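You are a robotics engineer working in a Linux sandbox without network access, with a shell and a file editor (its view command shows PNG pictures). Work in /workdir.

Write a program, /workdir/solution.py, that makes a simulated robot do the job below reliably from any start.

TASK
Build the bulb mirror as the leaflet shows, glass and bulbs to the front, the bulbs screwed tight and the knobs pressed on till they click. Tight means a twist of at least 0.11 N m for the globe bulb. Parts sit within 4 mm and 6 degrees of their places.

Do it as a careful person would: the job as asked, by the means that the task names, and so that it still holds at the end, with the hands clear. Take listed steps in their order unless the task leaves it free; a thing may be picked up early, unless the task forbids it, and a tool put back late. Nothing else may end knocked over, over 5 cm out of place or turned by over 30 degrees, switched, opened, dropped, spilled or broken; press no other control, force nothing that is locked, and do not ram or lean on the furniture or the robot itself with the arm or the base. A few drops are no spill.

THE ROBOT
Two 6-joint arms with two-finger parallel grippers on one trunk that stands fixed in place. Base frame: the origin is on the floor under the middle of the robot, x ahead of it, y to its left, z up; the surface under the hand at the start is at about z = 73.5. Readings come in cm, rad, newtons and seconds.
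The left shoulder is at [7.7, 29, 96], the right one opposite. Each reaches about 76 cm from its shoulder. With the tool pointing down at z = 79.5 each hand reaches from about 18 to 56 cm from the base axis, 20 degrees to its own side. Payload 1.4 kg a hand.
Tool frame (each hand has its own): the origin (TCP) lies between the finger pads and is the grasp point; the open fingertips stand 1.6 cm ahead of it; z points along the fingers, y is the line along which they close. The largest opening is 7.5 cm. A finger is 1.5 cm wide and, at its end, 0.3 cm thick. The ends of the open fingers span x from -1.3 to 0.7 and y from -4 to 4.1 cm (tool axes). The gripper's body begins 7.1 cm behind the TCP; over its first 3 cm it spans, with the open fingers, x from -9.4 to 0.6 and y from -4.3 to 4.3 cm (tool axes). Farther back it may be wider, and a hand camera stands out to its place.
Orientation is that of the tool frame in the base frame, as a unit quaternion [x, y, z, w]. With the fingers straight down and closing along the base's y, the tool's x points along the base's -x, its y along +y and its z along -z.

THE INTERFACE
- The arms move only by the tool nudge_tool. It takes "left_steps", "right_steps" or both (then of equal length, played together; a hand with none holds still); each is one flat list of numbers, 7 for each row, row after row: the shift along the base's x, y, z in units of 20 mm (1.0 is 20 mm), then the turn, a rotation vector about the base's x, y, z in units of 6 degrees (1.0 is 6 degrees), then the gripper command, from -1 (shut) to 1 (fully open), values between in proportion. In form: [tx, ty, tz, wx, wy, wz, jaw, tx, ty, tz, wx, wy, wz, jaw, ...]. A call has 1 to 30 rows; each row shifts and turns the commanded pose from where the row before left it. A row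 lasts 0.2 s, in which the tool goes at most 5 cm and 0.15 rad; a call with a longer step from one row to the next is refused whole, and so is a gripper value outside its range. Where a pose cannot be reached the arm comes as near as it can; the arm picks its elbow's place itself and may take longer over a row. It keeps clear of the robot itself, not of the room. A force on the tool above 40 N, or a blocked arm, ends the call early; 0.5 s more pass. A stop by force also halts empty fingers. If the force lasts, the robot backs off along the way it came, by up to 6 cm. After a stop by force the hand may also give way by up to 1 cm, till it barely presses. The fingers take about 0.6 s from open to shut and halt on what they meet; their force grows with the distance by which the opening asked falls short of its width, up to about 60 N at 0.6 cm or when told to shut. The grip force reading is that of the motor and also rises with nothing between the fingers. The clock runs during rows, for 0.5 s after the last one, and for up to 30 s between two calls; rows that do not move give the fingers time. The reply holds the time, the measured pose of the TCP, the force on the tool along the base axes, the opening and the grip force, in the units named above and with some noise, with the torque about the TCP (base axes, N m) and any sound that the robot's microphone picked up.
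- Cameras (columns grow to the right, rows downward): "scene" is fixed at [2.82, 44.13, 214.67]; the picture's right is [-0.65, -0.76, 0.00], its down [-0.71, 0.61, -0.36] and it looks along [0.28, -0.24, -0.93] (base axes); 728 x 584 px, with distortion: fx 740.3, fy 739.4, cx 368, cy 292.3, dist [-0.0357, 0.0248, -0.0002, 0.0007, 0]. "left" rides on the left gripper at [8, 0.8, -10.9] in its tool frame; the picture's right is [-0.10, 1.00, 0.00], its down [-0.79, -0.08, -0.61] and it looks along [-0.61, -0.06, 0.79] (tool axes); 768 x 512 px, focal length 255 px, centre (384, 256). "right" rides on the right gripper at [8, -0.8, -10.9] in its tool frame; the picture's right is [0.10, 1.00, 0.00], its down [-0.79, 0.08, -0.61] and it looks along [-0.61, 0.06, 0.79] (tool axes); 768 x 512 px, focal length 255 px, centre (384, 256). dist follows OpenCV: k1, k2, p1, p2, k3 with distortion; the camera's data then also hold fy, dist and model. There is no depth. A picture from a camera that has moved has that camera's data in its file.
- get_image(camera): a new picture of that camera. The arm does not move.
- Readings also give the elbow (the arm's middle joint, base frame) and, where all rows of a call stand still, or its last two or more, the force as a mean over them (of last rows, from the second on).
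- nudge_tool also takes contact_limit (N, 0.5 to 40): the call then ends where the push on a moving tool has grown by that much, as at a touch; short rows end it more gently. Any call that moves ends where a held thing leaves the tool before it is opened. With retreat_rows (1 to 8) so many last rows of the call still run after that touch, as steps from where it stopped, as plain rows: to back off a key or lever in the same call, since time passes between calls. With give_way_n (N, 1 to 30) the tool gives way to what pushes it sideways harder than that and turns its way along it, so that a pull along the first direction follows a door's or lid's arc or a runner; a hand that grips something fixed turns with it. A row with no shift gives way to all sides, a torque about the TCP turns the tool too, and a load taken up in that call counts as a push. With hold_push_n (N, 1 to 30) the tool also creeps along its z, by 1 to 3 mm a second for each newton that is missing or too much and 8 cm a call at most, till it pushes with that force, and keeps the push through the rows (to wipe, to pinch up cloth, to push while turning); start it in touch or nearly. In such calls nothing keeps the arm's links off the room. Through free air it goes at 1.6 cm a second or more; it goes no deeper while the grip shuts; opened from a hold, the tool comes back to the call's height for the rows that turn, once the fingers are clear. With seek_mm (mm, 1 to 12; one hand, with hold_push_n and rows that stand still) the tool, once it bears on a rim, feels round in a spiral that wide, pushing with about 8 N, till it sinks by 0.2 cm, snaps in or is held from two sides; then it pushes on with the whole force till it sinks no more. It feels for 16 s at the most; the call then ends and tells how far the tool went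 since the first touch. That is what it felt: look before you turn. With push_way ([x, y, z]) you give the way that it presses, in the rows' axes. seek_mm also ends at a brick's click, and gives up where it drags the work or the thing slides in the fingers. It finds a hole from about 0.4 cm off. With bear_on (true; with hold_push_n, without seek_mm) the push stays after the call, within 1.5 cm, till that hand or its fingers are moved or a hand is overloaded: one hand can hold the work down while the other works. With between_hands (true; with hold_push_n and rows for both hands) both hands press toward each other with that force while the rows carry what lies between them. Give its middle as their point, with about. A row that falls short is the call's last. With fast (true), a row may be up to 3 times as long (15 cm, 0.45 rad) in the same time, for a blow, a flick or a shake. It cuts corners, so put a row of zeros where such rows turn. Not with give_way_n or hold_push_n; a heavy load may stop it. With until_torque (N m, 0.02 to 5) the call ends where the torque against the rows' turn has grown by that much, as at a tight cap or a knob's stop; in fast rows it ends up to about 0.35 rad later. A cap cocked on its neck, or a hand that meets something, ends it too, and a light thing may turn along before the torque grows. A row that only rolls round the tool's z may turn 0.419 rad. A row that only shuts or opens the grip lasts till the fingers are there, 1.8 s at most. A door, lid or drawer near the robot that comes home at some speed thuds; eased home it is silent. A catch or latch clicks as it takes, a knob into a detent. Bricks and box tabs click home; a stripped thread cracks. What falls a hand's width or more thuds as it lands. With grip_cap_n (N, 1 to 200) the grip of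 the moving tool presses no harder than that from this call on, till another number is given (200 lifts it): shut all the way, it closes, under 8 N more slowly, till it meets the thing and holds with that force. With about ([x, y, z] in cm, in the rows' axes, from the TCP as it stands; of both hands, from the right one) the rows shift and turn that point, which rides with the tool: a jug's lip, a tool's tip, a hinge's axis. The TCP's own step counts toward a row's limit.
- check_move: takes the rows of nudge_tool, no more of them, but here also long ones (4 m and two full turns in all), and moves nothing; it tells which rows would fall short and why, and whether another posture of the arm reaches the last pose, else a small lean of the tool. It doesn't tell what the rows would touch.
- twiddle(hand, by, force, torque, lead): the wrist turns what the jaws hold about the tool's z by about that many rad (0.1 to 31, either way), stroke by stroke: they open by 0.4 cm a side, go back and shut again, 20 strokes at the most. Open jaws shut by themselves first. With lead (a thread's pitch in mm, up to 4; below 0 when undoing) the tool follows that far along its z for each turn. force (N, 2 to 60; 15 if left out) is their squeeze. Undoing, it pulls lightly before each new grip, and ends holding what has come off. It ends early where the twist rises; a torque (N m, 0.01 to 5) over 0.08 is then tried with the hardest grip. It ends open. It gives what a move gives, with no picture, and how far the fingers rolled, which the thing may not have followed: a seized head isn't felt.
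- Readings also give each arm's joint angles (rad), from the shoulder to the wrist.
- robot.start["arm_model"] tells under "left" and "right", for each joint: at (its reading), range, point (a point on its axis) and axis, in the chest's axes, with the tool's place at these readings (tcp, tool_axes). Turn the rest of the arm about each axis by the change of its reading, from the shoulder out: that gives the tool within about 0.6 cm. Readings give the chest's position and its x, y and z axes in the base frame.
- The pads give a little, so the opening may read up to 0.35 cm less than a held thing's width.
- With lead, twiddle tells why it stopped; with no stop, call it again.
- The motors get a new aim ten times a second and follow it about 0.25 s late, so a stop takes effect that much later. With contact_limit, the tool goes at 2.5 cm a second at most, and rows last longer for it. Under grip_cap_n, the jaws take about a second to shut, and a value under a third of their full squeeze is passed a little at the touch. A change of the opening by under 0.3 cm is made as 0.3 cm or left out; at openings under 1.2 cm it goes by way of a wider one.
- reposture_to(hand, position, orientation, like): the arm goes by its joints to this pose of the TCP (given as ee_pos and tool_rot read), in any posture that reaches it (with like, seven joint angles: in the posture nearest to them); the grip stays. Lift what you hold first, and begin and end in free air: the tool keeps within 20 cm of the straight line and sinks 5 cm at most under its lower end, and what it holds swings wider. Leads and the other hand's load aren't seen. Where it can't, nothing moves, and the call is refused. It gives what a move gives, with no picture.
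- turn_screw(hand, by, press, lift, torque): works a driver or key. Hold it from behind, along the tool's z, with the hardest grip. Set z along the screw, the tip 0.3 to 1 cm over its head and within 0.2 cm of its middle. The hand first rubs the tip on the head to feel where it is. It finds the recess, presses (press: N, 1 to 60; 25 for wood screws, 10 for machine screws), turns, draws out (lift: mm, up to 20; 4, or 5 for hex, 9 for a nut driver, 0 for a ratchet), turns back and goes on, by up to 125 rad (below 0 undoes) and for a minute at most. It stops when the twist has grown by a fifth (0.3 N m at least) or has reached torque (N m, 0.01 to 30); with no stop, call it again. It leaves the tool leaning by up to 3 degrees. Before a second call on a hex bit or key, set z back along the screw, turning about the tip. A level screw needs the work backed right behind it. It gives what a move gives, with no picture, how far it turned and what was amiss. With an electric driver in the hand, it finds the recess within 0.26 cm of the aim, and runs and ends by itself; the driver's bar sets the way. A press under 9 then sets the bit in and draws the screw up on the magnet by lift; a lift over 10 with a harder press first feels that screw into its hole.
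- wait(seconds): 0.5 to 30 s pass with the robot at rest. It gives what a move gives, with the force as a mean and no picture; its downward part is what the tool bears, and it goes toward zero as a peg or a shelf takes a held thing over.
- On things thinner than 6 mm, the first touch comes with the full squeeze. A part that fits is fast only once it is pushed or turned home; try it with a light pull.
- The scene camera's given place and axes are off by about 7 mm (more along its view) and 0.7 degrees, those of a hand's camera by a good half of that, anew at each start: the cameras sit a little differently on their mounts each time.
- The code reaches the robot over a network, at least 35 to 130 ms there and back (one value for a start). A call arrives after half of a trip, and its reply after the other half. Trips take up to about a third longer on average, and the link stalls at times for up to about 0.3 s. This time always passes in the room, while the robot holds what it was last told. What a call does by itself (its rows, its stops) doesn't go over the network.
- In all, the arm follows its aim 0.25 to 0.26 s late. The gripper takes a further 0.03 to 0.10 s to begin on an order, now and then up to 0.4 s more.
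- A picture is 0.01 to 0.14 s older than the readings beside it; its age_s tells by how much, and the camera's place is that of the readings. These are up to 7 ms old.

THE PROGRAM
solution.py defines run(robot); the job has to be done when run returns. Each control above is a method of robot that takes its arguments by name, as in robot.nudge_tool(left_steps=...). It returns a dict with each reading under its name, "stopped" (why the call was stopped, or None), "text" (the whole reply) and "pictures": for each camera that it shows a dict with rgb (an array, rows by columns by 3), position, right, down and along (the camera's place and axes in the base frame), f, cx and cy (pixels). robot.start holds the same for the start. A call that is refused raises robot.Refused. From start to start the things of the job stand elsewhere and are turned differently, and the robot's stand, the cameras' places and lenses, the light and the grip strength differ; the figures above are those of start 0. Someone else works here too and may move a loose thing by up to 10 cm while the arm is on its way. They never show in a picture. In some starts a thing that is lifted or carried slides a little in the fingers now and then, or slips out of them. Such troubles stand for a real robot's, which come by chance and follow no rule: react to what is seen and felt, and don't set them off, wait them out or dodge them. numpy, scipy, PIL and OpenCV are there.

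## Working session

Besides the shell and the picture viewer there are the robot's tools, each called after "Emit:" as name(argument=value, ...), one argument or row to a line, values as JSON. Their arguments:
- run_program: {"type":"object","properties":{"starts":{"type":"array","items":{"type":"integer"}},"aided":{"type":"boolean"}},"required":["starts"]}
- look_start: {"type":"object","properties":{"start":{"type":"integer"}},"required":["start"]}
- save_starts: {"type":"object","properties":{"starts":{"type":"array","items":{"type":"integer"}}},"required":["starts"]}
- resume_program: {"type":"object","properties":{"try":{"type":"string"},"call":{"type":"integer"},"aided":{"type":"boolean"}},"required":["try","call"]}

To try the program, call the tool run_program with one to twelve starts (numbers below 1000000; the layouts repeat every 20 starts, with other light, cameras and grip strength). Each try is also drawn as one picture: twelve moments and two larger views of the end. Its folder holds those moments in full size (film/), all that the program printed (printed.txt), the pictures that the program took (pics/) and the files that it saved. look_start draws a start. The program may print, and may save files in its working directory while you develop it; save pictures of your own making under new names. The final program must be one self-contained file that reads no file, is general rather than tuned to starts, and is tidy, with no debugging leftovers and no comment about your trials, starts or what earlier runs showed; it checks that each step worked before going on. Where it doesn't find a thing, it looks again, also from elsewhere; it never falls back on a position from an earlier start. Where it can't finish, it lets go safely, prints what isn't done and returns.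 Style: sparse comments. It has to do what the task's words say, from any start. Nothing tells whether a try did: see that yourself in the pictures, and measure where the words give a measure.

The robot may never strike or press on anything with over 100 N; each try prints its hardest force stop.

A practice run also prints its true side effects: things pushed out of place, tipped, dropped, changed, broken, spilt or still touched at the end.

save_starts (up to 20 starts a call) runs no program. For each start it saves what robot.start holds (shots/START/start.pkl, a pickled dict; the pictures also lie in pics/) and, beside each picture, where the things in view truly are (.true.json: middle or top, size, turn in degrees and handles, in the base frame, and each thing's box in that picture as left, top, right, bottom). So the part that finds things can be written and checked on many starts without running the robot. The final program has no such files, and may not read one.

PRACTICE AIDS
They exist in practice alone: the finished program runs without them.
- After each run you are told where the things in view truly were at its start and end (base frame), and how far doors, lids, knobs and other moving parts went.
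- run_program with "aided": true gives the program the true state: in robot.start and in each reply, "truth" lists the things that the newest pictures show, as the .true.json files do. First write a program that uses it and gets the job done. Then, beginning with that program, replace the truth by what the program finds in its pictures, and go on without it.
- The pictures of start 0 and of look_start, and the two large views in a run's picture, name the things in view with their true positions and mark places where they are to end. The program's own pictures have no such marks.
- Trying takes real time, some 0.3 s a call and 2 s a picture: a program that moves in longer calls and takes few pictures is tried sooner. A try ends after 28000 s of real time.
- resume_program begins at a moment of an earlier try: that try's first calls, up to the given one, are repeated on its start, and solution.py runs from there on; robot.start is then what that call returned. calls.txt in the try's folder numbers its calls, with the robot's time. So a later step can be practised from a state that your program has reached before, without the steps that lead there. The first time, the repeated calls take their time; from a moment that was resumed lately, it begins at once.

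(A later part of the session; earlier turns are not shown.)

```bash
cd /workdir; cat src/k_build.py src/l_run.py; cat src/g_grasp.py
```

```text
# ---------------------------------------------------------------- the job

OVERVIEWS = [(29, 36, 103, 5, 12, 0), (30, 12, 102, -25, 12, 0), (34, 24, 103, -10, 24, 0), (38, 14, 98, -25, 6, -45),
             (33, 46, 98, 20, 5, -30), (26, 28, 99, 0, 5, 0), (36, 40, 102, 10, 24, 20)]


class Builder(Fitter):
    """Works through the leaflet."""

    def __init__(self, robot):
        super().__init__(robot)
        self.served, self.bumps = [], 0

    def overview(self):
        """Finds the trays and the base from high above."""
        large = [self.bulb_tray, self.base, self.frame_tray]
        self.hazards = [fixed_box((17, -100, 0), (150, 100, TABLE + 17.5)), fixed_box((55, -100, 0), (150, 100, 140))]
        for arm in self.belief.arms:
            self.look_at_fingers(View(arm, self.robot.start['pictures'][arm.name]['rgb']))
            self.park(arm)
        for k, (x, y, z, yaw, pitch, roll) in enumerate(OVERVIEWS):
            for arm in self.belief.arms:
                with suppress(Blocked):
                    self.travel(arm, tool((x, y * arm.side + 4, z), yaw * arm.side, pitch, roll * arm.side))
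                view = self.picture(arm)
                self.look_at_fingers(view)
                self.belief.observe(view)
                for thing in large:
                    if not thing.known and self.find(view, thing) and thing is self.bulb_tray:
                        self.unpack(view)
                self.note('overview', view)
            self.belief.soften(0.15)
            if k and all(thing.known for thing in large):
                self.hazards = []
                return
        raise Failed(f'the {next(thing.kind for thing in large if not thing.known)} is nowhere to be seen')

    def unpack(self, view):
        """The bulbs and the pane come in holders on their tray."""
        if norm(self.frame_tray.pose()[:3, 3] - self.bulb_tray.pose()[:3, 3]) < 24:
            self.frame_tray.known = False
        self.belief.put(self.belief.add('pane'), self.bulb_tray, PANE_SLOT, spread((0.25, 0.1, 0.05), (0.7, 0.2, 0.3)))
        for nest in NESTS:
            bulb = self.belief.add('bulb')
            self.belief.put(bulb, self.bulb_tray, nest, spread(0.08, (1.5, 1.5, 0)), nest @ PIVOT)
        self.belief.observe(view, self.group(self.bulb_tray))

    def survey(self):
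        """Finds all parts. The arms keep to the strip of table that the trays take up."""
        self.overview()
        (x, right, _), left = self.bulb_tray.pose()[:3, 3], self.frame_tray.pose()[1, 3]
        self.front_edge, self.middle = x - 17, (left + right) / 2
        self.area = np.array([(x - 18, right - 24), (x + 20, left + 22)])
        self.room = np.array([TABLE_BOX, fixed_box((0, -100, 0), (30, 100, 30), move(x + 20.5, 0, TABLE) @ ry(30)),
                              fixed_box((x + 28, -100, 105), (150, 100, 140))])
        for tray, kinds, spot in ((self.frame_tray, ('rail', 'post', 'post'), (0, 0, 0)),
                                  (self.frame_tray, ('finial', 'finial'), (6, -10, 0)),
                                  (self.bulb_tray, ('knob', 'knob'), (0, -9, 0))):
            wanted = [self.belief.add(kind) for kind in kinds]
            for thing in wanted:
                thing.origin = tray.pose() @ move(spot)
            self.seek(wanted, wanted[0].origin[:3, 3], 30, looks=18)
        for arm in self.belief.arms:
            self.look_over(arm, self.base, (22, 32))

    def seek(self, wanted, near, radius, height=6, looks=12):
        """Searches the table for things, outward from a place and from ever new viewpoints."""
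        cells = np.stack(grid(*[np.arange(a + 2, b, 3) for a, b in self.area.T], [TABLE + 3.5]), 1)
        reach = 8 if wanted[0].kind in SMALL else 13 if wanted[0].kind in HANDLING else 20
        likely = np.exp(-norm(cells[:, :2] - near[:2]) / 10)
        need = likely.copy()
        self.hazards = [fixed_box((-radius, -radius, 0), (radius, radius, height), move(*near[:2], TABLE))]
        try:
            for k in range(looks):
                target = cells[need.argmax()] if reach < 15 else near + self.belief.rng.normal(0, (3, 3, 0))
                arm = min(self.free_arms(), key=lambda a: norm(a.shoulder[:3, 3] - target) + self.belief.rng.normal(0, 4))
                self.watch(arm, cells[norm(cells - target) < reach], near=(14 + reach, 22 + reach), rate=lambda u: 2 * u[:, 2])
                view = self.look(arm)
                uv, depth = project(arm.camera(), cells)
                need[(sample(view.mask, uv) == 0) & (depth > 0) & (depth < 35)] *= 0.3
                if all(thing.known or self.find(self.view, thing) and self.confirm(arm, thing) for thing in wanted):
                    return True
                need[norm(cells - target) < 5] *= 0.5
                need += 0.05 * likely * (k % 3 == 2)
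            return False
        finally:
            self.hazards = []

    def confirm(self, arm, thing):
        """Finds a small part once more from close above, where it can't be mistaken."""
        if thing.kind not in SMALL:
            return True
        place, thing.known = thing.pose()[:3, 3], False
        self.watch(arm, around(move(place), 2.5, [1.5]), near=(15, 23), rate=lambda u: 4 * u[:, 2])
        return self.find(self.look(arm), thing, place)

    def back_off(self):
        """Opens the empty hands and draws them out of tight places."""
        for arm in self.free_arms():
            if arm.jaw < -0.9:
                self.grip(arm, arm.gap + 1.2)
            self.step_clear(arm, 2)

    def refind(self, thing, looks):
        """Looks for a thing where it was, then all round that place."""
        place, tall = thing.pose()[:3, 3], thing is self.base and self.seats[0].done
        arms = sorted(self.free_arms(), key=lambda arm: norm(arm.shoulder[:3, 3] - place))
        near = (16, 28) if thing.kind in HANDLING else (26, 36)
        if thing.known and any(self.look_over(arms[k % len(arms)], thing, near) for k in range(looks)):
            return True
        thing.known = False
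        if thing.kind in PATTERNS and self.seek([thing], place, *(22, 25) if tall else (14, 6)):
            return True
        if thing.kind not in HANDLING:
            thing.known, self.hazards = True, [fixed_box((-22, -22, 0), (22, 22, 25), move(*place[:2], TABLE))]
            raise Hopeless(f'the {thing.kind} cannot be found')
        return False

    def recover(self, thing, dropped):
        """Finds a thing again that was moved or has fallen."""
        seat = next((seat for seat in self.seats if seat.thing is thing), None)
        if dropped:
            thing.known = norm((thing.pose() - thing.origin)[:2, 3]) < 3
        if dropped and thing.known and thing.kind in RATTLE:
            self.belief.put(thing, self.bulb_tray, inv(self.bulb_tray.pose()) @ thing.origin, spread((0.3, 0.1, 0.1), 0.5))
            self.belief.loosen(*rattled(thing))
        elif dropped and thing.known:
            self.belief.put(thing, None, thing.origin, spread((0.7, 0.7, 0.1), (0.5, 0.5, 4)))
        self.back_off()
        if isinstance(thing.parent, Thing):
            self.refind(thing.parent, 1)
        found = self.refind(thing, 1 + bool(seat) + (thing.kind not in PATTERNS))
        if seat and not (found and thing.parent is self.base and self.in_seat(self.view, seat)):
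            seat.done, seat.thing = False, None
            if found and thing.parent:
                self.belief.put(thing, None, thing.pose(), spread(0.1, 1))
        if not found:
            raise Failed(f'the {thing.kind} cannot be found')

    def move_tray(self, tray, goal):
        """Slides a tray straight along its length, with all that lies on it."""
        self.homes.setdefault(tray, tray.pose())
        for _ in range(2):
            start = level(tray.pose())
            shift = apply(inv(start), goal[:3, 3])[1]
            if abs(shift) > 1.0:
                self.load_trays()
                self.drag(tray, start @ move(0, np.linspace(0, shift, int(abs(shift) / 0.6) + 2), 0))

    def restore(self, tray):
        self.persist(lambda: self.move_tray(tray, self.homes[tray]), lambda: self.offset(tray) < 2.8, 3)

    def clear_way(self, way, needed):
        """Moves the small parts that the base would run into, or hem in where they are needed."""
        swept = [self.base.boxes(T) for T in way] + [padded(self.mirror_boxes(way[-1], self.seats[:4]), 1.5)]
        for thing in self.loose('knob', 'finial'):
            hit = room_for(thing.pose(), thing.shape.probes, np.vstack(swept[:-1])) < 0.8
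            later = max(rate_picks(self, arm, thing, None, self.mirror(), swept[-1:]).max() for arm in self.belief.arms)
            if hit or later < 0 and thing.kind in needed:
                for arm in sorted(self.free_arms(), key=lambda a: (HANDLING[thing.kind].costs - rate_picks(self, a, thing)).min()):
                    try:
                        self.relay(arm, thing, avoid=swept)
                        break
                    except NoPlan:
                        continue
                else:
                    if hit:
                        raise NoPlan(f'a {thing.kind} lies in the way of the base')

    def relocate(self, seat):
        """Moves the base to where the hands can work on it, clearing small parts out of its way."""
        way, served = self.choose_stand([s for s in self.seats[self.seats.index(seat):] if not s.done])
        self.note('stand', way[-1][:2, 3], heading(way[-1][:3, 1]), len(served))
        if len(way) > 1:
            self.clear_way(way, {seat.kind for seat in served})
        for slack in (0.3, 1.0, 1.2, 1.5, 2.0, 2.0) * (len(way) > 1):
            if self.seats[0].done:
                push = self.plan_push(way[-1])
                if push is None:
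                    break
                self.shove(*push)
            elif norm(planar(inv(self.base.pose()) @ way[-1])) > 1.3 * slack:
                rest = self.drag_way(way[-1], [])
                if rest is None or not self.can_move(rest):
                    break
                self.drag(self.base, rest)
        self.served = served

    def fill(self, seat):
        """Does one step of the leaflet, from whatever state the last attempt has left."""
        for arm in self.belief.arms:
            if self.held(arm):
                try:
                    return self.fit(arm, seat, self.held(arm))
                except NoPlan:
                    self.put_back(arm)
        if seat.thing:
            return self.resume(seat) or self.relocate(seat)
        if not self.loose(seat.kind):
            thing = next((t for t in self.belief.things if t.kind == seat.kind and not t.known), None)
            if thing is None or thing.kind not in PATTERNS or not self.seek([thing], thing.origin[:3, 3], 14):
                raise Missing(f'a {seat.kind} is missing')
        self.load_trays()
        choice = self.choose_part(seat) if seat in self.served else None
        for _ in range(2):
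            if choice is None:
                self.relocate(seat)
                choice = self.choose_part(seat)
        if choice is None:
            raise NoPlan(f'no hand can fit the {seat.kind}')
        thing, arm, merit = choice
        seat.tried.append((thing, arm))
        self.note('seat', self.seats.index(seat), seat.kind, arm.name)
        if pull := self.tray_pull(thing, arm, merit):
            self.move_tray(thing.parent, thing.parent.pose() @ move(0, -pull, 0))
        self.fetch(arm, thing, merit)
        self.note('fetched')
        self.fit(arm, seat, thing)

    def put_back(self, arm):
        """Lays a held part down where it came from, or on a free spot."""
        thing, rng = self.held(arm), self.belief.rng
        how, poses = HANDLING[thing.kind], [thing.origin]
        if thing.kind not in ('pane', 'bulb'):
            spots = np.c_[rng.uniform(self.area[0] + 4, self.area[1] - 4, (300, 2)), np.zeros(300)]
            spots[:, 2] = self.floor_at(spots)
            poses += list(move(spots) @ rz(rng.uniform(0, 360, 300)) @ PATTERNS[thing.kind][0].rests[0])
        boxes = self.obstacles(arm, other_arm=False)
        free = room_for(move(Z * 0.5) @ np.array(poses), thing.shape.probes, boxes) > 0.3
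        poses = (np.array(poses)[free | (np.arange(len(poses)) == 0)][:, None] @ how.twins).reshape(-1, 4, 4)
        T = poses @ inv(thing.local)
        ease = comfort(self, arm, stack(T, move(Z * 2.5) @ T, T @ move(0, 0, -3.5)), boxes, arm.gap + 1.2)
        if ease.max() < 0:
            raise NoPlan(f'there is no place to put the {thing.kind} down')
        self.put_down(arm, thing, poses[(ease > 0).argmax()])

    def persist(self, task, done, tries=7):
        """Repeats a task, dealing with what went wrong, until it is done."""
        trouble = None
        for left in range(tries, -1, -1):
            try:
                if isinstance(trouble, Lost):
                    self.recover(trouble.thing, trouble.dropped)
                elif trouble:
                    self.back_off()
                if left and not done():
                    task()
                if done():
                    return True
                trouble = None
            except Missing as error:
                self.note('trouble', error)
                return False
            except Bumped as error:
                trouble, self.bumps = Lost(self.base), self.bumps + 1
                self.note('trouble', error)
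                if self.bumps > 2:
                    raise Hopeless('the arms keep meeting things') from error
            except Failed as error:
                trouble = error
                self.note('trouble', error)
        return done()

    def inspect(self):
        """Looks the finished mirror over; raises Lost for a part that isn't in its place."""
        unseen = [seat for seat in self.seats if seat.done]
        for k in range(6):
            if k > 1 and not unseen:
                return
            arm = self.belief.arms[k % 2]
            points = [apply(self.seat_pose(s), Z * (1 if s.kind in SMALL else 2)) for s in unseen or self.seats]
            front = -self.base.pose()[:3, 1]
            self.watch(arm, np.array(points) + 2.5 * front, near=(22, 32), rate=lambda u: u @ front)
            view = self.look(arm)
            unseen = [seat for seat in unseen if not self.in_seat(view, seat)]
        if unseen:
            raise Lost(unseen[0].thing)

    def build(self):
        self.survey()
        self.note('surveyed')
        self.assemble()

    def assemble(self):
        for _ in range(2):
            for seat in self.seats:
                if not self.persist(lambda: self.fill(seat), lambda: seat.done) and seat.kind not in SMALL:
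                    return
                if seat.kind in ('pane', 'rail'):
                    self.restore(self.bulb_tray if seat.kind == 'pane' else self.frame_tray)
                self.note('done')
            self.persist(self.inspect, lambda: False, 1)
            if all(seat.done for seat in self.seats):
                return

    def stand_down(self):
        """Puts down what is held and takes the hands clear."""
        for arm in self.belief.arms:
            self.persist(lambda: self.put_back(arm), lambda: not self.held(arm), 2)
        for tray in self.trays:
            self.restore(tray)
        for arm in self.free_arms():
            try:
                self.park(arm)
            except Failed:
                self.back_off()


def run(robot):
    builder = Builder(robot)
    for stage in (builder.build, builder.stand_down):
        try:
            stage()
        except (Failed, Hopeless, robot.Refused) as trouble:
            print(f'Stopped: {trouble}.')
    undone = [f'a {seat.kind} is not fitted' for seat in builder.seats if not seat.done] + builder.flaws
    print('Not done: ' + '; '.join(undone) + '.' if undone else 'The mirror is built.')


# ---------------------------------------------------------------- grasps and seats

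class Handling:
    """How one kind of part is held, and how it slides down its z to get home."""

    def __init__(self, kind, grasps, costs, widths, firm, twins, stroke, keys):
        body = hand_spheres(0)
        clear = room_for(grasps, body[body[:, 3] > 1.5], Thing(kind).boxes()) > 0.2
        self.grasps, self.costs, self.twins, self.stroke = grasps[clear], costs[clear], twins, stroke
        self.widths, self.firm = (np.broadcast_to(values, len(grasps))[clear] for values in (widths, firm))
        self.keys, self.width, self.pairs = np.array(keys, float), np.max(widths), None

    def pairings(self):
        """Which grasps (rows) leave room for a second hand to come into which others (columns)."""
        if self.pairs is None:
            first, second = hand_spheres(self.width), hand_spheres(self.width + 2)
            count = len(self.grasps)
            centres, reach = placed(self.grasps, first).reshape(-1, 3), np.tile(first[:, 3], count)[:, None] + second[:, 3]
            self.pairs = np.zeros((count, count), bool)
            for j in np.flatnonzero(self.firm):
                gaps = [cdist(centres, spot) - reach for spot in placed(self.grasps[j] @ move(0, 0, [0, -3]), second)]
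                self.pairs[:, j] = np.min(gaps, 0).reshape(count, -1).min(1) > 0
        return self.pairs


def fingertip_depth(tilt, ahead=1.6):
    return ahead * np.cos(tilt * DEG) + 1.0 * abs(np.sin(tilt * DEG))


def handlings():
    spins, table = rz(np.arange(0, 360, 15)), {}
    z, side, tilt, flip = grid((8.5, 10.6, 13), (0, -90, 90), np.arange(-40, 51, 10), (0, 180))
    z, side, tilt, flip = (v[(side == 0) | (z == 10.6)] for v in (z, side, tilt, flip))
    table['post'] = Handling('post', move(0, 0, z) @ rz(90 + side) @ move(-0.5, 0, 0) @ ry(90 + tilt) @ rz(flip),
                             0.12 * abs(z - 10) + abs(tilt - 20) / 100, np.where(side, 3.0, 3.6), True, EYE[None],
                             POCKET_DEPTH, [(-1.8, 0, 0), (1.8, 0, 0)])
    x, tilt, flip = grid((0, -2, 2), np.arange(-40, 41, 10), (0, 180))
    table['rail'] = Handling('rail', move(x, -fingertip_depth(tilt) - 0.05, 0) @ rz(tilt) @ rx(-90) @ rz(flip),
                             0.15 * abs(x) + abs(tilt) / 60, 3.6, True, ry([0, 180]), STUD_TOP - POST_TOP,
                             [(-POCKET_X, 0, -1.8), (POCKET_X, 0, -1.8)])
    x, depth, tilt, flip = grid(np.arange(-7.5, 8, 2.5), (0.4, 2.0, 3.6), np.arange(-40, 41, 10), (0, 180))
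    table['pane'] = Handling('pane', move(x, 0, PANE_HEIGHT - depth) @ ry(180 + tilt) @ rz(flip),
                             0.1 * abs(x) + abs(tilt) / 150 + depth / 20, 0.4, True, EYE[None], PANE_HEIGHT + 0.1,
                             [(-PANE_WIDTH / 2, 0, 0), (PANE_WIDTH / 2, 0, 0)])
    tilt = np.arange(-30, 31, 10)
    table['bulb'] = Handling('bulb', ry(180 + tilt), abs(tilt) / 25, 4.0, True, spins, THREAD, [(0, 0, -BULB_TIP)])
    high, aside, tilt = grid((0, 1), (0, -0.3, 0.3), np.arange(-50, 41, 10))
    high, aside, tilt = (v[(aside == 0) | (high == 1) & (abs(tilt) < 25)] for v in (high, aside, tilt))
    tips = move(aside, 0, 0.4 + fingertip_depth(tilt, 0.8)) @ ry(180 + tilt) @ move(0.2, 0, -0.8)
    costs = high + abs(aside) + abs(tilt) / 80
    table['knob'] = Handling('knob', move(0, 0, 0.4 * high) @ tips, costs, 2.4, high == 0, spins,
                             SHAFT_TOP - BASE_TOP, [(0, 0, 0)])
    table['finial'] = Handling('finial', move(0, 0, 0.85 * high) @ tips, costs, 2.1, aside == 0, spins, 1.3, [(0, 0, 0)])
    return table


def hand_spheres(gap):
    rows = arm_spheres(gap)
    rows = rows[rows[:, 0] == 6]
    return np.c_[rows[:, 1:4], rows[:, 4] + rows[:, 5]]


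def stack(*poses):
    return np.stack(np.broadcast_arrays(*poses), -3)


def longest_run(ok):
    """Along the first axis, the length of the longest cyclic run of True and the index where it ends."""
    runs, run = [], np.zeros(ok.shape[1:], int)
    for row in np.concatenate([ok, ok]):
        run = (run + 1) * row
        runs.append(np.minimum(run, len(ok)))
    return np.max(runs, 0), np.argmax(runs, 0) % len(ok)


THREAD, PITCH, TURNS = 1.3, 0.282, 2
HANDLING = handlings()
SPARE = {'post': 2.0, 'rail': 2.0, 'pane': 2.2, 'bulb': 1.6, 'knob': 1.0, 'finial': 1.0}
LIFT, WALL, RIM = 4, 2.25, 0.5


class Seat:
    """A place in the mirror, in the frame of its base; hosts are the seats of the parts that carry it."""

    def __init__(self, kind, local, hosts=()):
        self.kind, self.local, self.hosts, self.how = kind, local, hosts, HANDLING[kind]
        self.thing, self.done, self.turned, self.tried = None, False, 0, []
        self.poses = self.free = None

    def boxes(self):
        return Thing(self.kind).boxes(self.local)

    def approach(self, grasps):
        """Tool poses at, before and behind the seat, for each twin and grasp."""
        T = self.local @ self.how.twins[:, None] @ grasps
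        heights = np.linspace(0, self.how.stroke + 1.8, 2 + int(self.how.stroke / 3))[1:]
        return stack(T, T @ move(0, 0, -3), *[move(self.local[:3, 2] * h) @ T for h in heights])

    def prepare(self, boxes):
        """Finds which twins and grasps keep the hand clear of the mirror."""
        self.poses = self.approach(self.how.grasps)
        self.free = (room_for(self.poses, hand_spheres(self.how.width + 0.8), boxes).min(-1) > 0.1) & self.how.firm

    def merit(self, ease):
        """Merit of each grasp and its best twin, from the ease of each twin (first axis) and grasp."""
        if self.kind != 'bulb':
            return ease.max(0) - self.how.costs, ease.argmax(0)
        length, end = longest_run(ease > 0)
        return np.interp(length, (4, 5, 7, 10), (-9, 0.3, 1.45, 1.85)) - self.how.costs, end


def mirror_seats():
    """The leaflet's steps in their order."""
    foot = BASE_TOP - POCKET_DEPTH
    posts = [Seat('post', move(x, POCKET_Y, foot)) for x in (POCKET_X, -POCKET_X)]
    rail = Seat('rail', move(0, POCKET_Y, foot + POST_TOP + 1.8), posts)
    seats = posts + [Seat('pane', move(0, POCKET_Y + GROOVE_Y, BASE_TOP), posts), rail]
    seats += [Seat('finial', post.local @ move(0, 0, POST_TOP + 3.6), [post]) for post in posts]
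    seats += [Seat('knob', move(x, SHAFT_Y, BASE_TOP)) for x in (-SHAFT_X, SHAFT_X)]
    sockets = [(post, T) for T in SOCKETS['post'] for post in posts[::-1]] + [(rail, T) for T in SOCKETS['rail']]
    seats += [Seat('bulb', host.local @ T @ move(0, 0, BULB_TIP - THREAD), [host]) for host, T in sockets]
    boxes = [Thing('base').boxes(), fixed_box((-50, -50, -9), (50, 50, 0))]
    for seat in seats:
        seat.prepare(np.vstack(boxes))
        boxes.append(seat.boxes())
    return seats


def wall_handles():
    """Tool poses on the walls of the base's empty pockets, and their costs."""
    x, way, tilt, flip = grid((-1, 1), (0, 1), (-20, -10, 0, 10, 20), (0, 180))
    T = move(np.where(way, 13.4 * x, POCKET_X * x), np.where(way, POCKET_Y, 4.85), BASE_TOP + 0.45) @ rz(90 * way)
    return T @ ry(180 + tilt) @ rz(flip) @ move(0.45, 0, 0), abs(tilt) / 40


def rim_handles():
    x, tilt, flip = grid((0, -1.5, 1.5, -3, 3, -5, 5, -7.5, 7.5), (-20, 0, 20), (0, 180))
    T = move(x, -15.8, TRAY_FLOOR + 0.35 + fingertip_depth(tilt)) @ ry(180 + tilt) @ rz(flip) @ move(0.3, 0, 0)
    return T, abs(x) / 5 + abs(tilt) / 40


def fingertip_handles():
    """Tool poses whose shut fingertips touch a face that looks along -x, low down, and their costs."""
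    pitch, lean, roll = grid((12, 25, 38, 50), (0, -20, 20), np.arange(0, 360, 45))
    pitch, lean, roll = (v[(pitch > 30) | (abs(wrap(roll)) > 50)] for v in (pitch, lean, roll))
    reach = abs(np.cos(roll * DEG) * np.cos(pitch * DEG)) + 0.35 * abs(np.sin(roll * DEG))
    T = move(-reach, 0, 1.1 + 0.6 * fingertip_depth(pitch) - 0.96 * np.cos(pitch * DEG)) @ rx(lean)
    return T @ tool((0, 0, 0), 0, pitch, roll) @ move(0.3, 0, -1.6), pitch / 100 + abs(lean) / 60


def pushes(friction_lever=11.0, stride=0.7):
    """Places on the base's sides, with x pointing inward, and the arcs along which a push there slides it."""
    sides = [(x, -6 * k, 90 * k) for k in (1, -1) for x in np.linspace(-12.8, 12.8, 9)]
    sides += [(-14.5 * k, y, 90 - 90 * k) for k in (1, -1) for y in (-4, 0, 4)]
    x, y, yaw = np.repeat(sides, 3, 0).T
    force = rz(yaw + np.tile((0, -10, 10), len(sides)))[:, :3, 0]
    spin = (x * force[:, 1] - y * force[:, 0]) / friction_lever ** 2
    share = stride / norm(force + spin[:, None] * np.c_[-y, x, 0 * x])
    half = rz(spin * share / 2 / DEG)
    step = half @ move(force * share[:, None]) @ half
    return move(x, y, 0) @ rz(yaw), np.stack([np.linalg.matrix_power(step, k) for k in range(27)], 1)


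PUSH_PLACES, PUSH_ARCS = pushes()
STANDOFF = move(-0.9, 0, 0)


def ease_of(room, free=0.6):
    return np.where((room > 3) & (free > 0.1), np.minimum(free, 0.6) + np.minimum(room, 12) / 10, -9)


def comfort(rig, arm, poses, boxes, gap, load=None, wanted=True):
    """How well the arm does at all of these poses (last axis); below 0 where it can't."""
    q = arm.solve(poses)
    room = np.where(wanted, joint_room(q).min(-1), -9)
    free = np.full(room.shape, -9.0)
    free[room > 3] = rig.clearance(arm, q[room > 3], boxes, gap, load).reshape(-1, q.shape[-2]).min(1)
    return ease_of(room, free)


def rate_picks(rig, arm, thing, pose=None, ignore=(), avoid=()):
    """Ease of each twin and grasp of a part where it lies; in a tight corner the fingers may come very close."""
    how, pose = HANDLING[thing.kind], thing.pose() if pose is None else pose
    T = pose @ how.twins[:, None] @ how.grasps
    poses = stack(T, T @ move(0, 0, -2), T @ move(0, 0, -4), move(Z * LIFT) @ T)
    boxes = [rig.obstacles(arm, [thing, *ignore], other_arm=False), *avoid] + [thing.boxes(pose)] * (thing.kind != 'pane')
    ease = comfort(rig, arm, poses, np.vstack(boxes), how.width + SPARE[thing.kind])
    for brush in (0.1, 0.25) * (thing.kind in SMALL):
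        if ease.max() < 0:
            ease = np.minimum(comfort(rig, arm, poses, padded(np.vstack(boxes), -brush), how.width + 0.9), 0.3)
    return ease


def vantages(rig, arm, points, boxes, blinds, near, count=4000):
    """Free joint readings from which the arm's camera sees the points, with the share seen and the eye."""
    rng, middle = rig.belief.rng, points.mean(0)
    q = rng.uniform(LOW, HIGH, (count, 6))
    T = rz(heading(middle - arm.shoulder[:3, 3]) + rng.normal(0, 15, count)) @ ry(rng.uniform(-10, 115, count)) \
        @ turn(2, q[:, 4] - np.pi / 2) @ turn(0, q[:, 5]) @ FLANGE @ arm.mount
    pixel = np.c_[rng.uniform(130, 640, count), rng.uniform(70, 260, count)]
    pixel[:, 1] = np.where(abs(pixel[:, 0] - CENTRE[0]) < 190, 35 + pixel[:, 1] / 2, pixel[:, 1])
    sight = unit(np.c_[(pixel - CENTRE) / FOCAL, np.ones(count)])
    T[:, :3, 3] = middle - (T[:, :3, :3] @ sight[..., None])[..., 0] * rng.uniform(*near, (count, 1))
    q = arm.solve(T @ inv(arm.mount))
    keep = np.flatnonzero((joint_room(q) > 5) & (T[:, 2, 3] > TABLE + 6))[:900]
    thing = rig.held(arm)
    keep = keep[rig.clearance(arm, q[keep], boxes, load=thing and (thing, thing.local)) > 1.4][:250]
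    mask, seen = hand_mask(arm.mount, arm.gap), []
    for camera in T[keep]:
        uv, depth = project(camera, points)
        seen.append(((depth > 0) & (sample(mask, uv) == 0)
                     & ~blocked(camera[:3, 3], points, blinds, np.full(len(blinds), -0.1))).mean())
    return q[keep], np.array(seen), T[keep, :3, 3]
```

```bash
cd /workdir; cat src/e_rig.py src/d_arm.py
```

```text
# ---------------------------------------------------------------- moving

def fixed_box(low, high, T=EYE):
    low, high = np.array(low, float), np.array(high, float)
    return np.r_[T[:3, :3].ravel(), apply(T, (low + high) / 2), (high - low) / 2, 0]


TABLE_BOX = fixed_box((-20, -150, 0), (150, 150, TABLE))
TRUNK = np.array([fixed_box((-12, -44, 60), (16.3, 44, 87.6)), fixed_box((-12, -6, 60), (0, 6, 200))])


def distance_to(points, radii, boxes, cap=4.0):
    """Least gap between spheres (poses x spheres) and boxes, for each pose."""
    R, centre, half, rounding = boxes[:, :9].reshape(-1, 3, 3), boxes[:, 9:12], boxes[:, 12:15], boxes[:, 15]
    extent = (abs(R) @ half[..., None])[..., 0] + rounding[:, None] + cap
    low, high = points.min(0) - radii[:, None], points.max(0) + radii[:, None]
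    s, b = np.nonzero(((low[:, None] < centre + extent) & (high[:, None] > centre - extent)).all(2))
    outside = abs((points[:, s] - centre[b]).swapaxes(0, 1) @ R[b]) - half[b][:, None]
    gaps = norm(np.maximum(outside, 0)) + np.minimum(outside.max(2), 0) - (rounding[b] + radii[s])[:, None]
    return gaps.min(0, initial=cap)


def shifted(T, boxes):
    return np.c_[(T[:3, :3] @ boxes[:, :9].reshape(-1, 3, 3)).reshape(-1, 9), apply(T, boxes[:, 9:12]), boxes[:, 12:]]


def padded(boxes, berth):
    return boxes + np.r_[np.zeros(15), berth]


def placed(T, spheres):
    """Centres of spheres in each of the poses T."""
    return spheres[:, :3] @ T[..., :3, :3].swapaxes(-1, -2) + T[..., None, :3, 3]


def room_for(T, spheres, boxes):
    """Least gap between a rigid set of spheres and boxes, for each of the poses T."""
    flat = T.reshape(-1, 4, 4)
    parts = [distance_to(placed(flat[i:i + 100], spheres), spheres[:, 3], boxes) for i in range(0, len(flat), 100)]
    return np.concatenate([[], *parts]).reshape(T.shape[:-2])


def between(T0, T1, step=0.5):
    """Poses on the straight way from T0 to T1, without T0."""
    d = difference(T1, T0)
    count = int(max(norm(d[:3]) / step, norm(d[3:]) / (4 * step * DEG))) + 1
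    u = np.arange(1, count + 1)[:, None] / count
    return frame(Rotation.from_rotvec(d[3:] * u).as_matrix() @ T0[:3, :3], T0[:3, 3] + d[:3] * u)


def subdivide(a, b, step=2 * DEG):
    return np.linspace(a, b, int(abs(b - a).max() / step) + 2)


class Rig:
    """The robot's controls, on top of what is known of the arms and the things."""

    def __init__(self, robot):
        self.robot, self.belief, self.sounds, self.view = robot, Belief(), [], None
        self.left, self.right = Arm(self.belief, 'left'), Arm(self.belief, 'right')
        self.room, self.hazards = np.array([TABLE_BOX]), []
        self.fingers = self.belief.add('fingers', SHAPES['knob'])
        self.take(robot.start)
        for arm in self.belief.arms:
            arm.anchor()

    def other(self, arm):
        return self.left if arm is self.right else self.right

    def take(self, reply):
        self.reply = reply
        self.sounds += [line for line in reply.get('text', '').split('\n') if line.startswith('heard')]
        for arm in self.belief.arms:
            joints = np.delete(reply[arm.name + '_joint angles'], 2)
            arm.read(forward(arm.side, joints)[:3, :3], reply[arm.name + '_ee_pos'])
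            arm.gap, arm.force = reply[arm.name + '_finger_gap'], np.array(reply[arm.name + '_force'])
            arm.torque = np.array(reply[arm.name + '_torque'])

    def heard(self, *sounds):
        return any(sound in line for sound in sounds for line in self.sounds)

    def picture(self, arm):
        shot = self.robot.get_image(camera=arm.name)['pictures'][arm.name]
        R = Rotation.from_matrix(np.array([shot['right'], shot['down'], shot['along']]).T).as_matrix()
        T = frame(R, shot['position']) @ inv(nominal_mount(arm.side))
        arm.read(T[:3, :3], T[:3, 3])
        return View(arm, shot['rgb'])

    def look(self, arm, things=None):
        self.view = view = self.picture(arm)
        view.matches = self.belief.observe(view, things)
        return view

    def look_at_fingers(self, view):
        """Finds how the camera sits on its hand."""
        self.fingers.shape = finger_shape(view.arm.side, view.arm.gap)
        self.belief.put(self.fingers, view.arm, EYE, np.zeros(6))
        found = self.belief.observe(view, [self.fingers]).get(self.fingers)
        self.fingers.known, self.fingers.parent = False, None
        view.mask = hand_mask(view.arm.mount, view.arm.gap)
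        return bool(found and found.good)

    def held(self, arm):
        return next((t for t in self.belief.things if t.known and t.parent is arm), None)

    def obstacles(self, arm, ignore=(), other_arm=True, sight=False):
        ignore = [*ignore, arm and self.held(arm)]
        boxes = [t.boxes() for t in self.belief.things if t.known and t not in ignore]
        if other_arm:
            boxes.append(self.other(arm).blinds() if sight else self.other(arm).boxes(berth=1))
        return np.vstack([self.room] + boxes + ([] if sight else self.hazards))

    def clearance(self, arm, q, boxes, gap=None, load=None):
        """Free space round the arm and its load (thing, pose in the hand) at joint readings q."""
        q = np.reshape(q, (-1, 6))
        free = np.full(len(q), -9.0)
        valid = np.flatnonzero(joint_room(q) > 1.5)
        for part in np.array_split(valid, len(valid) // 60 + 1) if len(valid) else []:
            C = arm.frames(q[part])
            centres, radii, berth = arm.spheres(C, gap)
            radii = radii + berth
            if load:
                probes = load[0].shape.probes
                centres = np.concatenate([centres, placed(C[:, 6] @ load[1], probes)], 1)
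                radii = np.r_[radii, probes[:, 3]]
            column = fixed_box((0, -5.5, -5), (0, 5.5, 7), arm.shoulder) + np.r_[np.zeros(12), 5.5, 0, 0, 0]
            own = norm(centres[:, 12:, None] - centres[:, None, :9]) - radii[12:, None] - radii[:9] + 3
            free[part] = np.min([distance_to(centres[:, 1:], radii[1:], np.vstack([boxes, TRUNK])),
                                 distance_to(centres[:, 10:], radii[10:], column[None]),
                                 own[:, 2:].min((1, 2))], 0)
        return free

    def route(self, arm, goal, berth=1.5):
        """Corners of a free way through joint space, or None."""
        thing, boxes, start = self.held(arm), self.obstacles(arm), within_limits(arm.q, 1.6)
        load = thing and (thing, thing.local)
        ends = self.clearance(arm, [start, goal], boxes, load=load)

        def passable(q):
            need = np.min([np.full(len(q), berth), ends[0] + 0.1 * abs(q - start).max(1) / DEG,
                           ends[1] + 0.1 * abs(q - goal).max(1) / DEG], 0)
            return self.clearance(arm, q, boxes, load=load) >= need - 0.15

        def free(a, b):
            return passable(subdivide(a, b)).all()

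        if ends[1] < -1:
            return None
        if free(start, goal):
            return [start, goal]
        way = self.detour(arm, start, goal, free) or self.search(start, goal, passable)
        if way is None:
            return None
        for _ in range(2):
            corners = np.vstack([way[:1]] + [np.linspace(a, b, 4)[1:] for a, b in zip(way, way[1:])])
            way, i = [corners[0]], 0
            while i < len(corners) - 1:
                i = next(j for j in range(len(corners) - 1, i, -1) if j == i + 1 or free(corners[i], corners[j]))
                way.append(corners[i])
            way.reverse()
        return way

    def detour(self, arm, start, goal, free):
        options = []
        for q in (start, goal):
            T = arm.pose(q)
            moved = [move(Z * up) @ T @ move(0, 0, -back) for up, back in ((5, 0), (0, 5), (10, 2), (16, 2), (4, 10))]
            options.append([q] + [v for v in arm.solve(np.array(moved)) if joint_room(v) > 2 and free(q, v)])
        for a, b in sorted(itertools.product(*options), key=lambda p: norm(p[0] - start) + norm(p[1] - goal))[1:]:
            if free(a, b):
                return [start, a, b, goal]
        return None

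    def search(self, start, goal, passable):
        """Grows two random trees until they meet."""
        trees, rng = [([start], [0]), ([goal], [0])], self.belief.rng

        def extend(tree, target):
            nodes, parents = tree
            near = int(norm((np.array(nodes) - target) * (2, 2, 2, 1, 1, 0.7)).argmin())
            steps = subdivide(nodes[near], target)
            reach = leading(passable(steps[1:]))
            for k in sorted({*range(8, reach, 8), reach} - {0}):
                nodes.append(steps[k])
                parents.append(near)
                near = len(nodes) - 1
            return near, reach == len(steps) - 1

        def branch(tree, k):
            return [tree[0][k]] + (branch(tree, tree[1][k]) if k else [])

        for attempt in range(500):
            one, two = trees[::1 - 2 * (attempt % 2)]
            middle = start + (goal - start) * rng.random()
            target = middle + rng.normal(size=6) * rng.uniform(0.1, 0.8) + rng.random() * np.r_[0, -0.5, np.zeros(4)]
            i, _ = extend(one, np.clip(target, LOW + 0.05, HIGH - 0.05))
            j, met = extend(two, one[0][i])
            if met:
                way = branch(one, i)[::-1] + branch(two, j)[1:]
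                return way[::-1] if attempt % 2 else way
        return None

    def send(self, arm, path, **options):
        """Plays one row for each joint position; gives False where the robot stopped short."""
        rows = []
        arm.age(abs(np.diff([arm.goal, *path], axis=0)).max(1).sum())
        for q in path:
            arm.way = np.clip(arm.way + (q - arm.goal) / (0.1 * DEG), -1, 1)
            aim = q + arm.play * arm.way
            step = difference(forward(arm.side, aim), forward(arm.side, arm.aim))
            parts = int(max(norm(step[:3]) / 4.9, norm(step[3:]) / 0.148)) + 1
            rows += [[*step[:3] / 2 / parts, *step[3:] / (6 * DEG) / parts, arm.jaw]] * parts
            arm.goal, arm.aim = q, aim
        for part in np.array_split(rows, (len(rows) + 29) // 30):
            self.take(self.robot.nudge_tool(**{arm.name + '_steps': part.ravel().tolist()}, **options))
            if self.reply['stopped'] or 'out of reach' in self.reply['text']:
                arm.brace()
                return False
        return True

    def follow(self, arm, way, speed=3.2, rest=1, **options):
        """Runs along close joint positions with at most speed cm in a row, easing in and out."""
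        way = np.vstack([arm.goal, way])
        T = forward(arm.side, way)
        turns = norm((T[1:, :3, :3] - T[:-1, :3, :3]).reshape(-1, 9)) / np.sqrt(2)
        cost = np.max([norm(np.diff(T[:, :3, 3], axis=0)), turns * 28, abs(np.diff(way, axis=0)).max(1) * 25], 0)
        length = np.r_[0, np.cumsum(cost + 1e-9)]
        for count in itertools.count(1):
            k = np.arange(1, count + 1)
            steps = np.minimum(1, np.minimum(k * 0.4, (count + 1 - k) * 0.3 + 0.05))
            if steps.sum() * speed >= length[-1]:
                break
        marks = np.r_[np.cumsum(steps) / steps.sum(), np.ones(rest)] * length[-1]
        return self.send(arm, np.stack([np.interp(marks, length, q) for q in way.T], 1), **options)

    def go(self, arm, goal, speed=3.2):
        """Moves through free space to joint readings or to a tool pose."""
        goal = arm.solve(goal) if goal.ndim == 2 else goal
        for berth in (1.5, 1.5, 0.8, 0.4):
            arm.anchor()
            way = self.route(arm, goal, berth)
            if way is None:
                continue
            path = np.vstack([subdivide(a, b)[1:] for a, b in zip(way, way[1:])])
            if self.follow(arm, path, speed):
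                return
            if self.reply['stopped']:
                self.follow(arm, path[norm(path - arm.q).argmin()::-1][:5], 1.0)
                raise Bumped(f'the {arm.name} arm has met something')
        raise Blocked(f'the {arm.name} arm found no way')

    def trace(self, arm, poses, speed=1.0, flex=0.0, **options):
        """Moves the tool on through close poses, as far as its joints allow; tells whether it got to the end."""
        way = arm.solve(poses)
        count = leading(joint_room(way) > min(0.3, joint_room(arm.goal) - 0.2))
        return count > 0 and self.follow(arm, (way + flex)[:count], speed, **options) and count == len(way)

    def line(self, arm, T, speed=1.0, **options):
        return self.trace(arm, between(arm.pose(arm.goal), T), speed, **options)

    def step(self, arm, T, point=(0, 0, 0), slack=0.5, speed=0.7):
        """A short, exact move of a point of the hand; the sticky wrist isn't reversed for less than slack degrees."""
        arm.anchor()
        goal, aim = arm.solve(T), apply(T, point)
        if joint_room(goal) < -3:
            return False
        lazy = (abs(goal - arm.q) < slack * DEG) & ((goal - arm.q) * arm.way < 0) & (np.arange(6) > 2)
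        goal = within_limits(np.where(lazy, arm.q, goal), 0.3)
        J = joint_twists(arm.side, arm.frames())[:, :3]
        goal[:3] += np.linalg.solve(J[:3] + np.cross(J[3:].T, aim).T, aim - apply(arm.pose(goal), point))
        return self.follow(arm, subdivide(arm.q, goal)[1:], speed)

    def relax(self, arm):
        """Takes back the push that has built up since the arm was braced."""
        arm.anchor()
        self.follow(arm, subdivide(arm.goal, arm.goal - 0.85 * arm.lead)[1:], 1.0)
        arm.brace()

    def grip(self, arm, gap, **options):
        arm.jaw = float(np.clip(gap / 3.75 - 1, -1, 1))
        self.send(arm, [arm.goal], **options)
        return arm.gap


# ---------------------------------------------------------------- arms

PLAY = np.array([[0.04, 0.18, 0.11, 0.6, 0.52, 0.5], [0, 0.006, 0.004, 0.02, 0, 0]]) * DEG
SLACK = np.array([0.06, 0.06, 0.08, 0.15, 0.15, 0.18]) * DEG
STIFFNESS = np.array([310, 280, 220, 16, 12, 10]) * 100
SAG = np.array([0, 0.012, 0.035, 0.02, 0, 0]) * DEG


class Arm:
    """Readings and the estimated true geometry of one arm."""

    def __init__(self, belief, name):
        self.name, self.side, self.belief = name, 1 if name == 'left' else -1, belief
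        self.errors = np.array([np.zeros(6), np.zeros(6), SAG, np.zeros(6)])
        self.root, self.mount = EYE, nominal_mount(self.side)
        self.shoulder = move(6, 30 * self.side, 90)
        self.q = self.goal = self.aim = self.play = self.force = self.torque = self.cached = None
        self.way, self.lead, self.gap, self.jaw = np.zeros(6), np.zeros(6), 7.5, 1.0
        self.sigma = np.r_[np.array([1, 1.5, 2, 3, 2.2, 2.2]) * DEG, SLACK, SAG * 0.8, np.full(6, 0.08 * DEG),
                           spread((0.9, 0.6, 0.5), 0.45), spread(0.27, 0.25)]
        belief.enrol(self, self.sigma)
        belief.arms.append(self)

    def read(self, R, position):
        self.q, self.cached = inverse(self.side, frame(R, position)), None

    def anchor(self):
        """Takes the arm to be resting where it was told to, so that the next rows cancel its lag."""
        self.play = PLAY[0] + PLAY[1] * levers(chain(self.side, self.q))
        if self.goal is not None:
            self.lead = self.lead + self.goal - self.q
        self.goal, self.aim = self.q, self.q + self.play * self.way

    def brace(self):
        """From here on, what the arm falls short by is taken to be a push on something."""
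        self.anchor()
        self.lead = np.zeros(6)

    def error(self, q):
        offset, slack, sag, backlash = self.errors
        return offset + slack + sag * levers(chain(self.side, q)) + backlash * self.way

    def frames(self, q=None):
        if q is not None:
            return self.root @ chain(self.side, q + self.error(q))
        if self.cached is None:
            self.cached = self.frames(self.q)
        return self.cached

    def pose(self, q=None):
        return self.frames(q)[..., 6, :, :]

    def camera(self):
        return self.pose() @ self.mount

    def solve(self, T):
        """Readings at which the tool truly is at T."""
        true = inverse(self.side, inv(self.root) @ T)
        return true - self.error(true - self.errors[0])

    def flex(self, force, point):
        """Joint offsets with which the soft arm exerts a force at a point of the hand."""
        J = joint_twists(self.side, self.frames())
        return force @ (J[:3] + np.cross(J[3:].T, apply(self.pose(), point)).T) / STIFFNESS

    def strain(self):
        """Joint offsets that take away the force and torque on the tool."""
        return self.flex(self.force, (0, 0, 0)) + 100 * self.torque @ joint_twists(self.side, self.frames())[3:] / STIFFNESS

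    def jacobian(self, size):
        J = joint_twists(self.side, self.frames())
        H = np.zeros((6, size))
        H[:, self.slot][:, :30] = np.hstack([J, J, J * levers(chain(self.side, self.q)), J * self.way,
                                            adjoint(self.root @ self.shoulder)])
        return H

    def camera_jacobian(self, size):
        H = self.jacobian(size)
        H[:, self.slot][:, 30:] = adjoint(self.camera())
        return H

    def correct(self, d):
        self.errors = self.errors + d[:24].reshape(4, 6)
        self.root = self.root @ self.shoulder @ exp6(d[24:30]) @ inv(self.shoulder)
        self.mount, self.cached = self.mount @ exp6(d[30:]), None

    def age(self, travel):
        """What the model doesn't explain changes as the arm travels."""
        keep, P = np.exp(-(travel + 0.3 * DEG) / (25 * DEG)), self.belief.P
        slack = slice(self.slot.start + 6, self.slot.start + 12)
        self.errors[1] *= keep
        P[slack] *= keep
        P[:, slack] *= keep
        P[slack, slack] += np.diag((1 - keep ** 2) * SLACK ** 2)
        self.cached = None

    def spheres(self, C, gap=None):
        table = arm_spheres(self.gap if gap is None else gap)
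        T = C[..., table[:, 0].astype(int), :, :]
        return (T[..., :3, :3] @ table[:, 1:4, None])[..., 0] + T[..., :3, 3], table[:, 4], table[:, 5]

    def blinds(self):
        """The arm as something that hides things; each finger is a few thin plates."""
        plates = [move(-0.3, 0, -1), move(-2.15, 0, -1.5) @ ry(34), move(-2.4, 0, -4.4)]
        halves = [(1.0, 0.25, 2.6), (1.0, 0.3, 3.0), (3.1, 0.6, 2.0)]
        fingers = [fixed_box(-np.array(half), half, self.pose() @ move(0, sign * (self.gap / 2 + half[1]), 0) @ plate)
                   for plate, half in zip(plates, halves) for sign in (-1, 1)]
        return np.vstack([self.boxes(), fingers])

    def boxes(self, q=None, berth=0):
        """The arm as an obstacle; the robot itself wants a wide berth between the arms' links."""
        centres, radii, _ = self.spheres(self.frames(q))
        radii = radii + berth * np.array([0, 3.4, 3.4, 2.2, 1.5, 0, 0.5])[arm_spheres(0)[:, 0].astype(int)] * (radii > 1.5)
        return np.c_[np.tile(np.eye(3).ravel(), (len(radii), 1)), centres, 0 * centres, radii]
```

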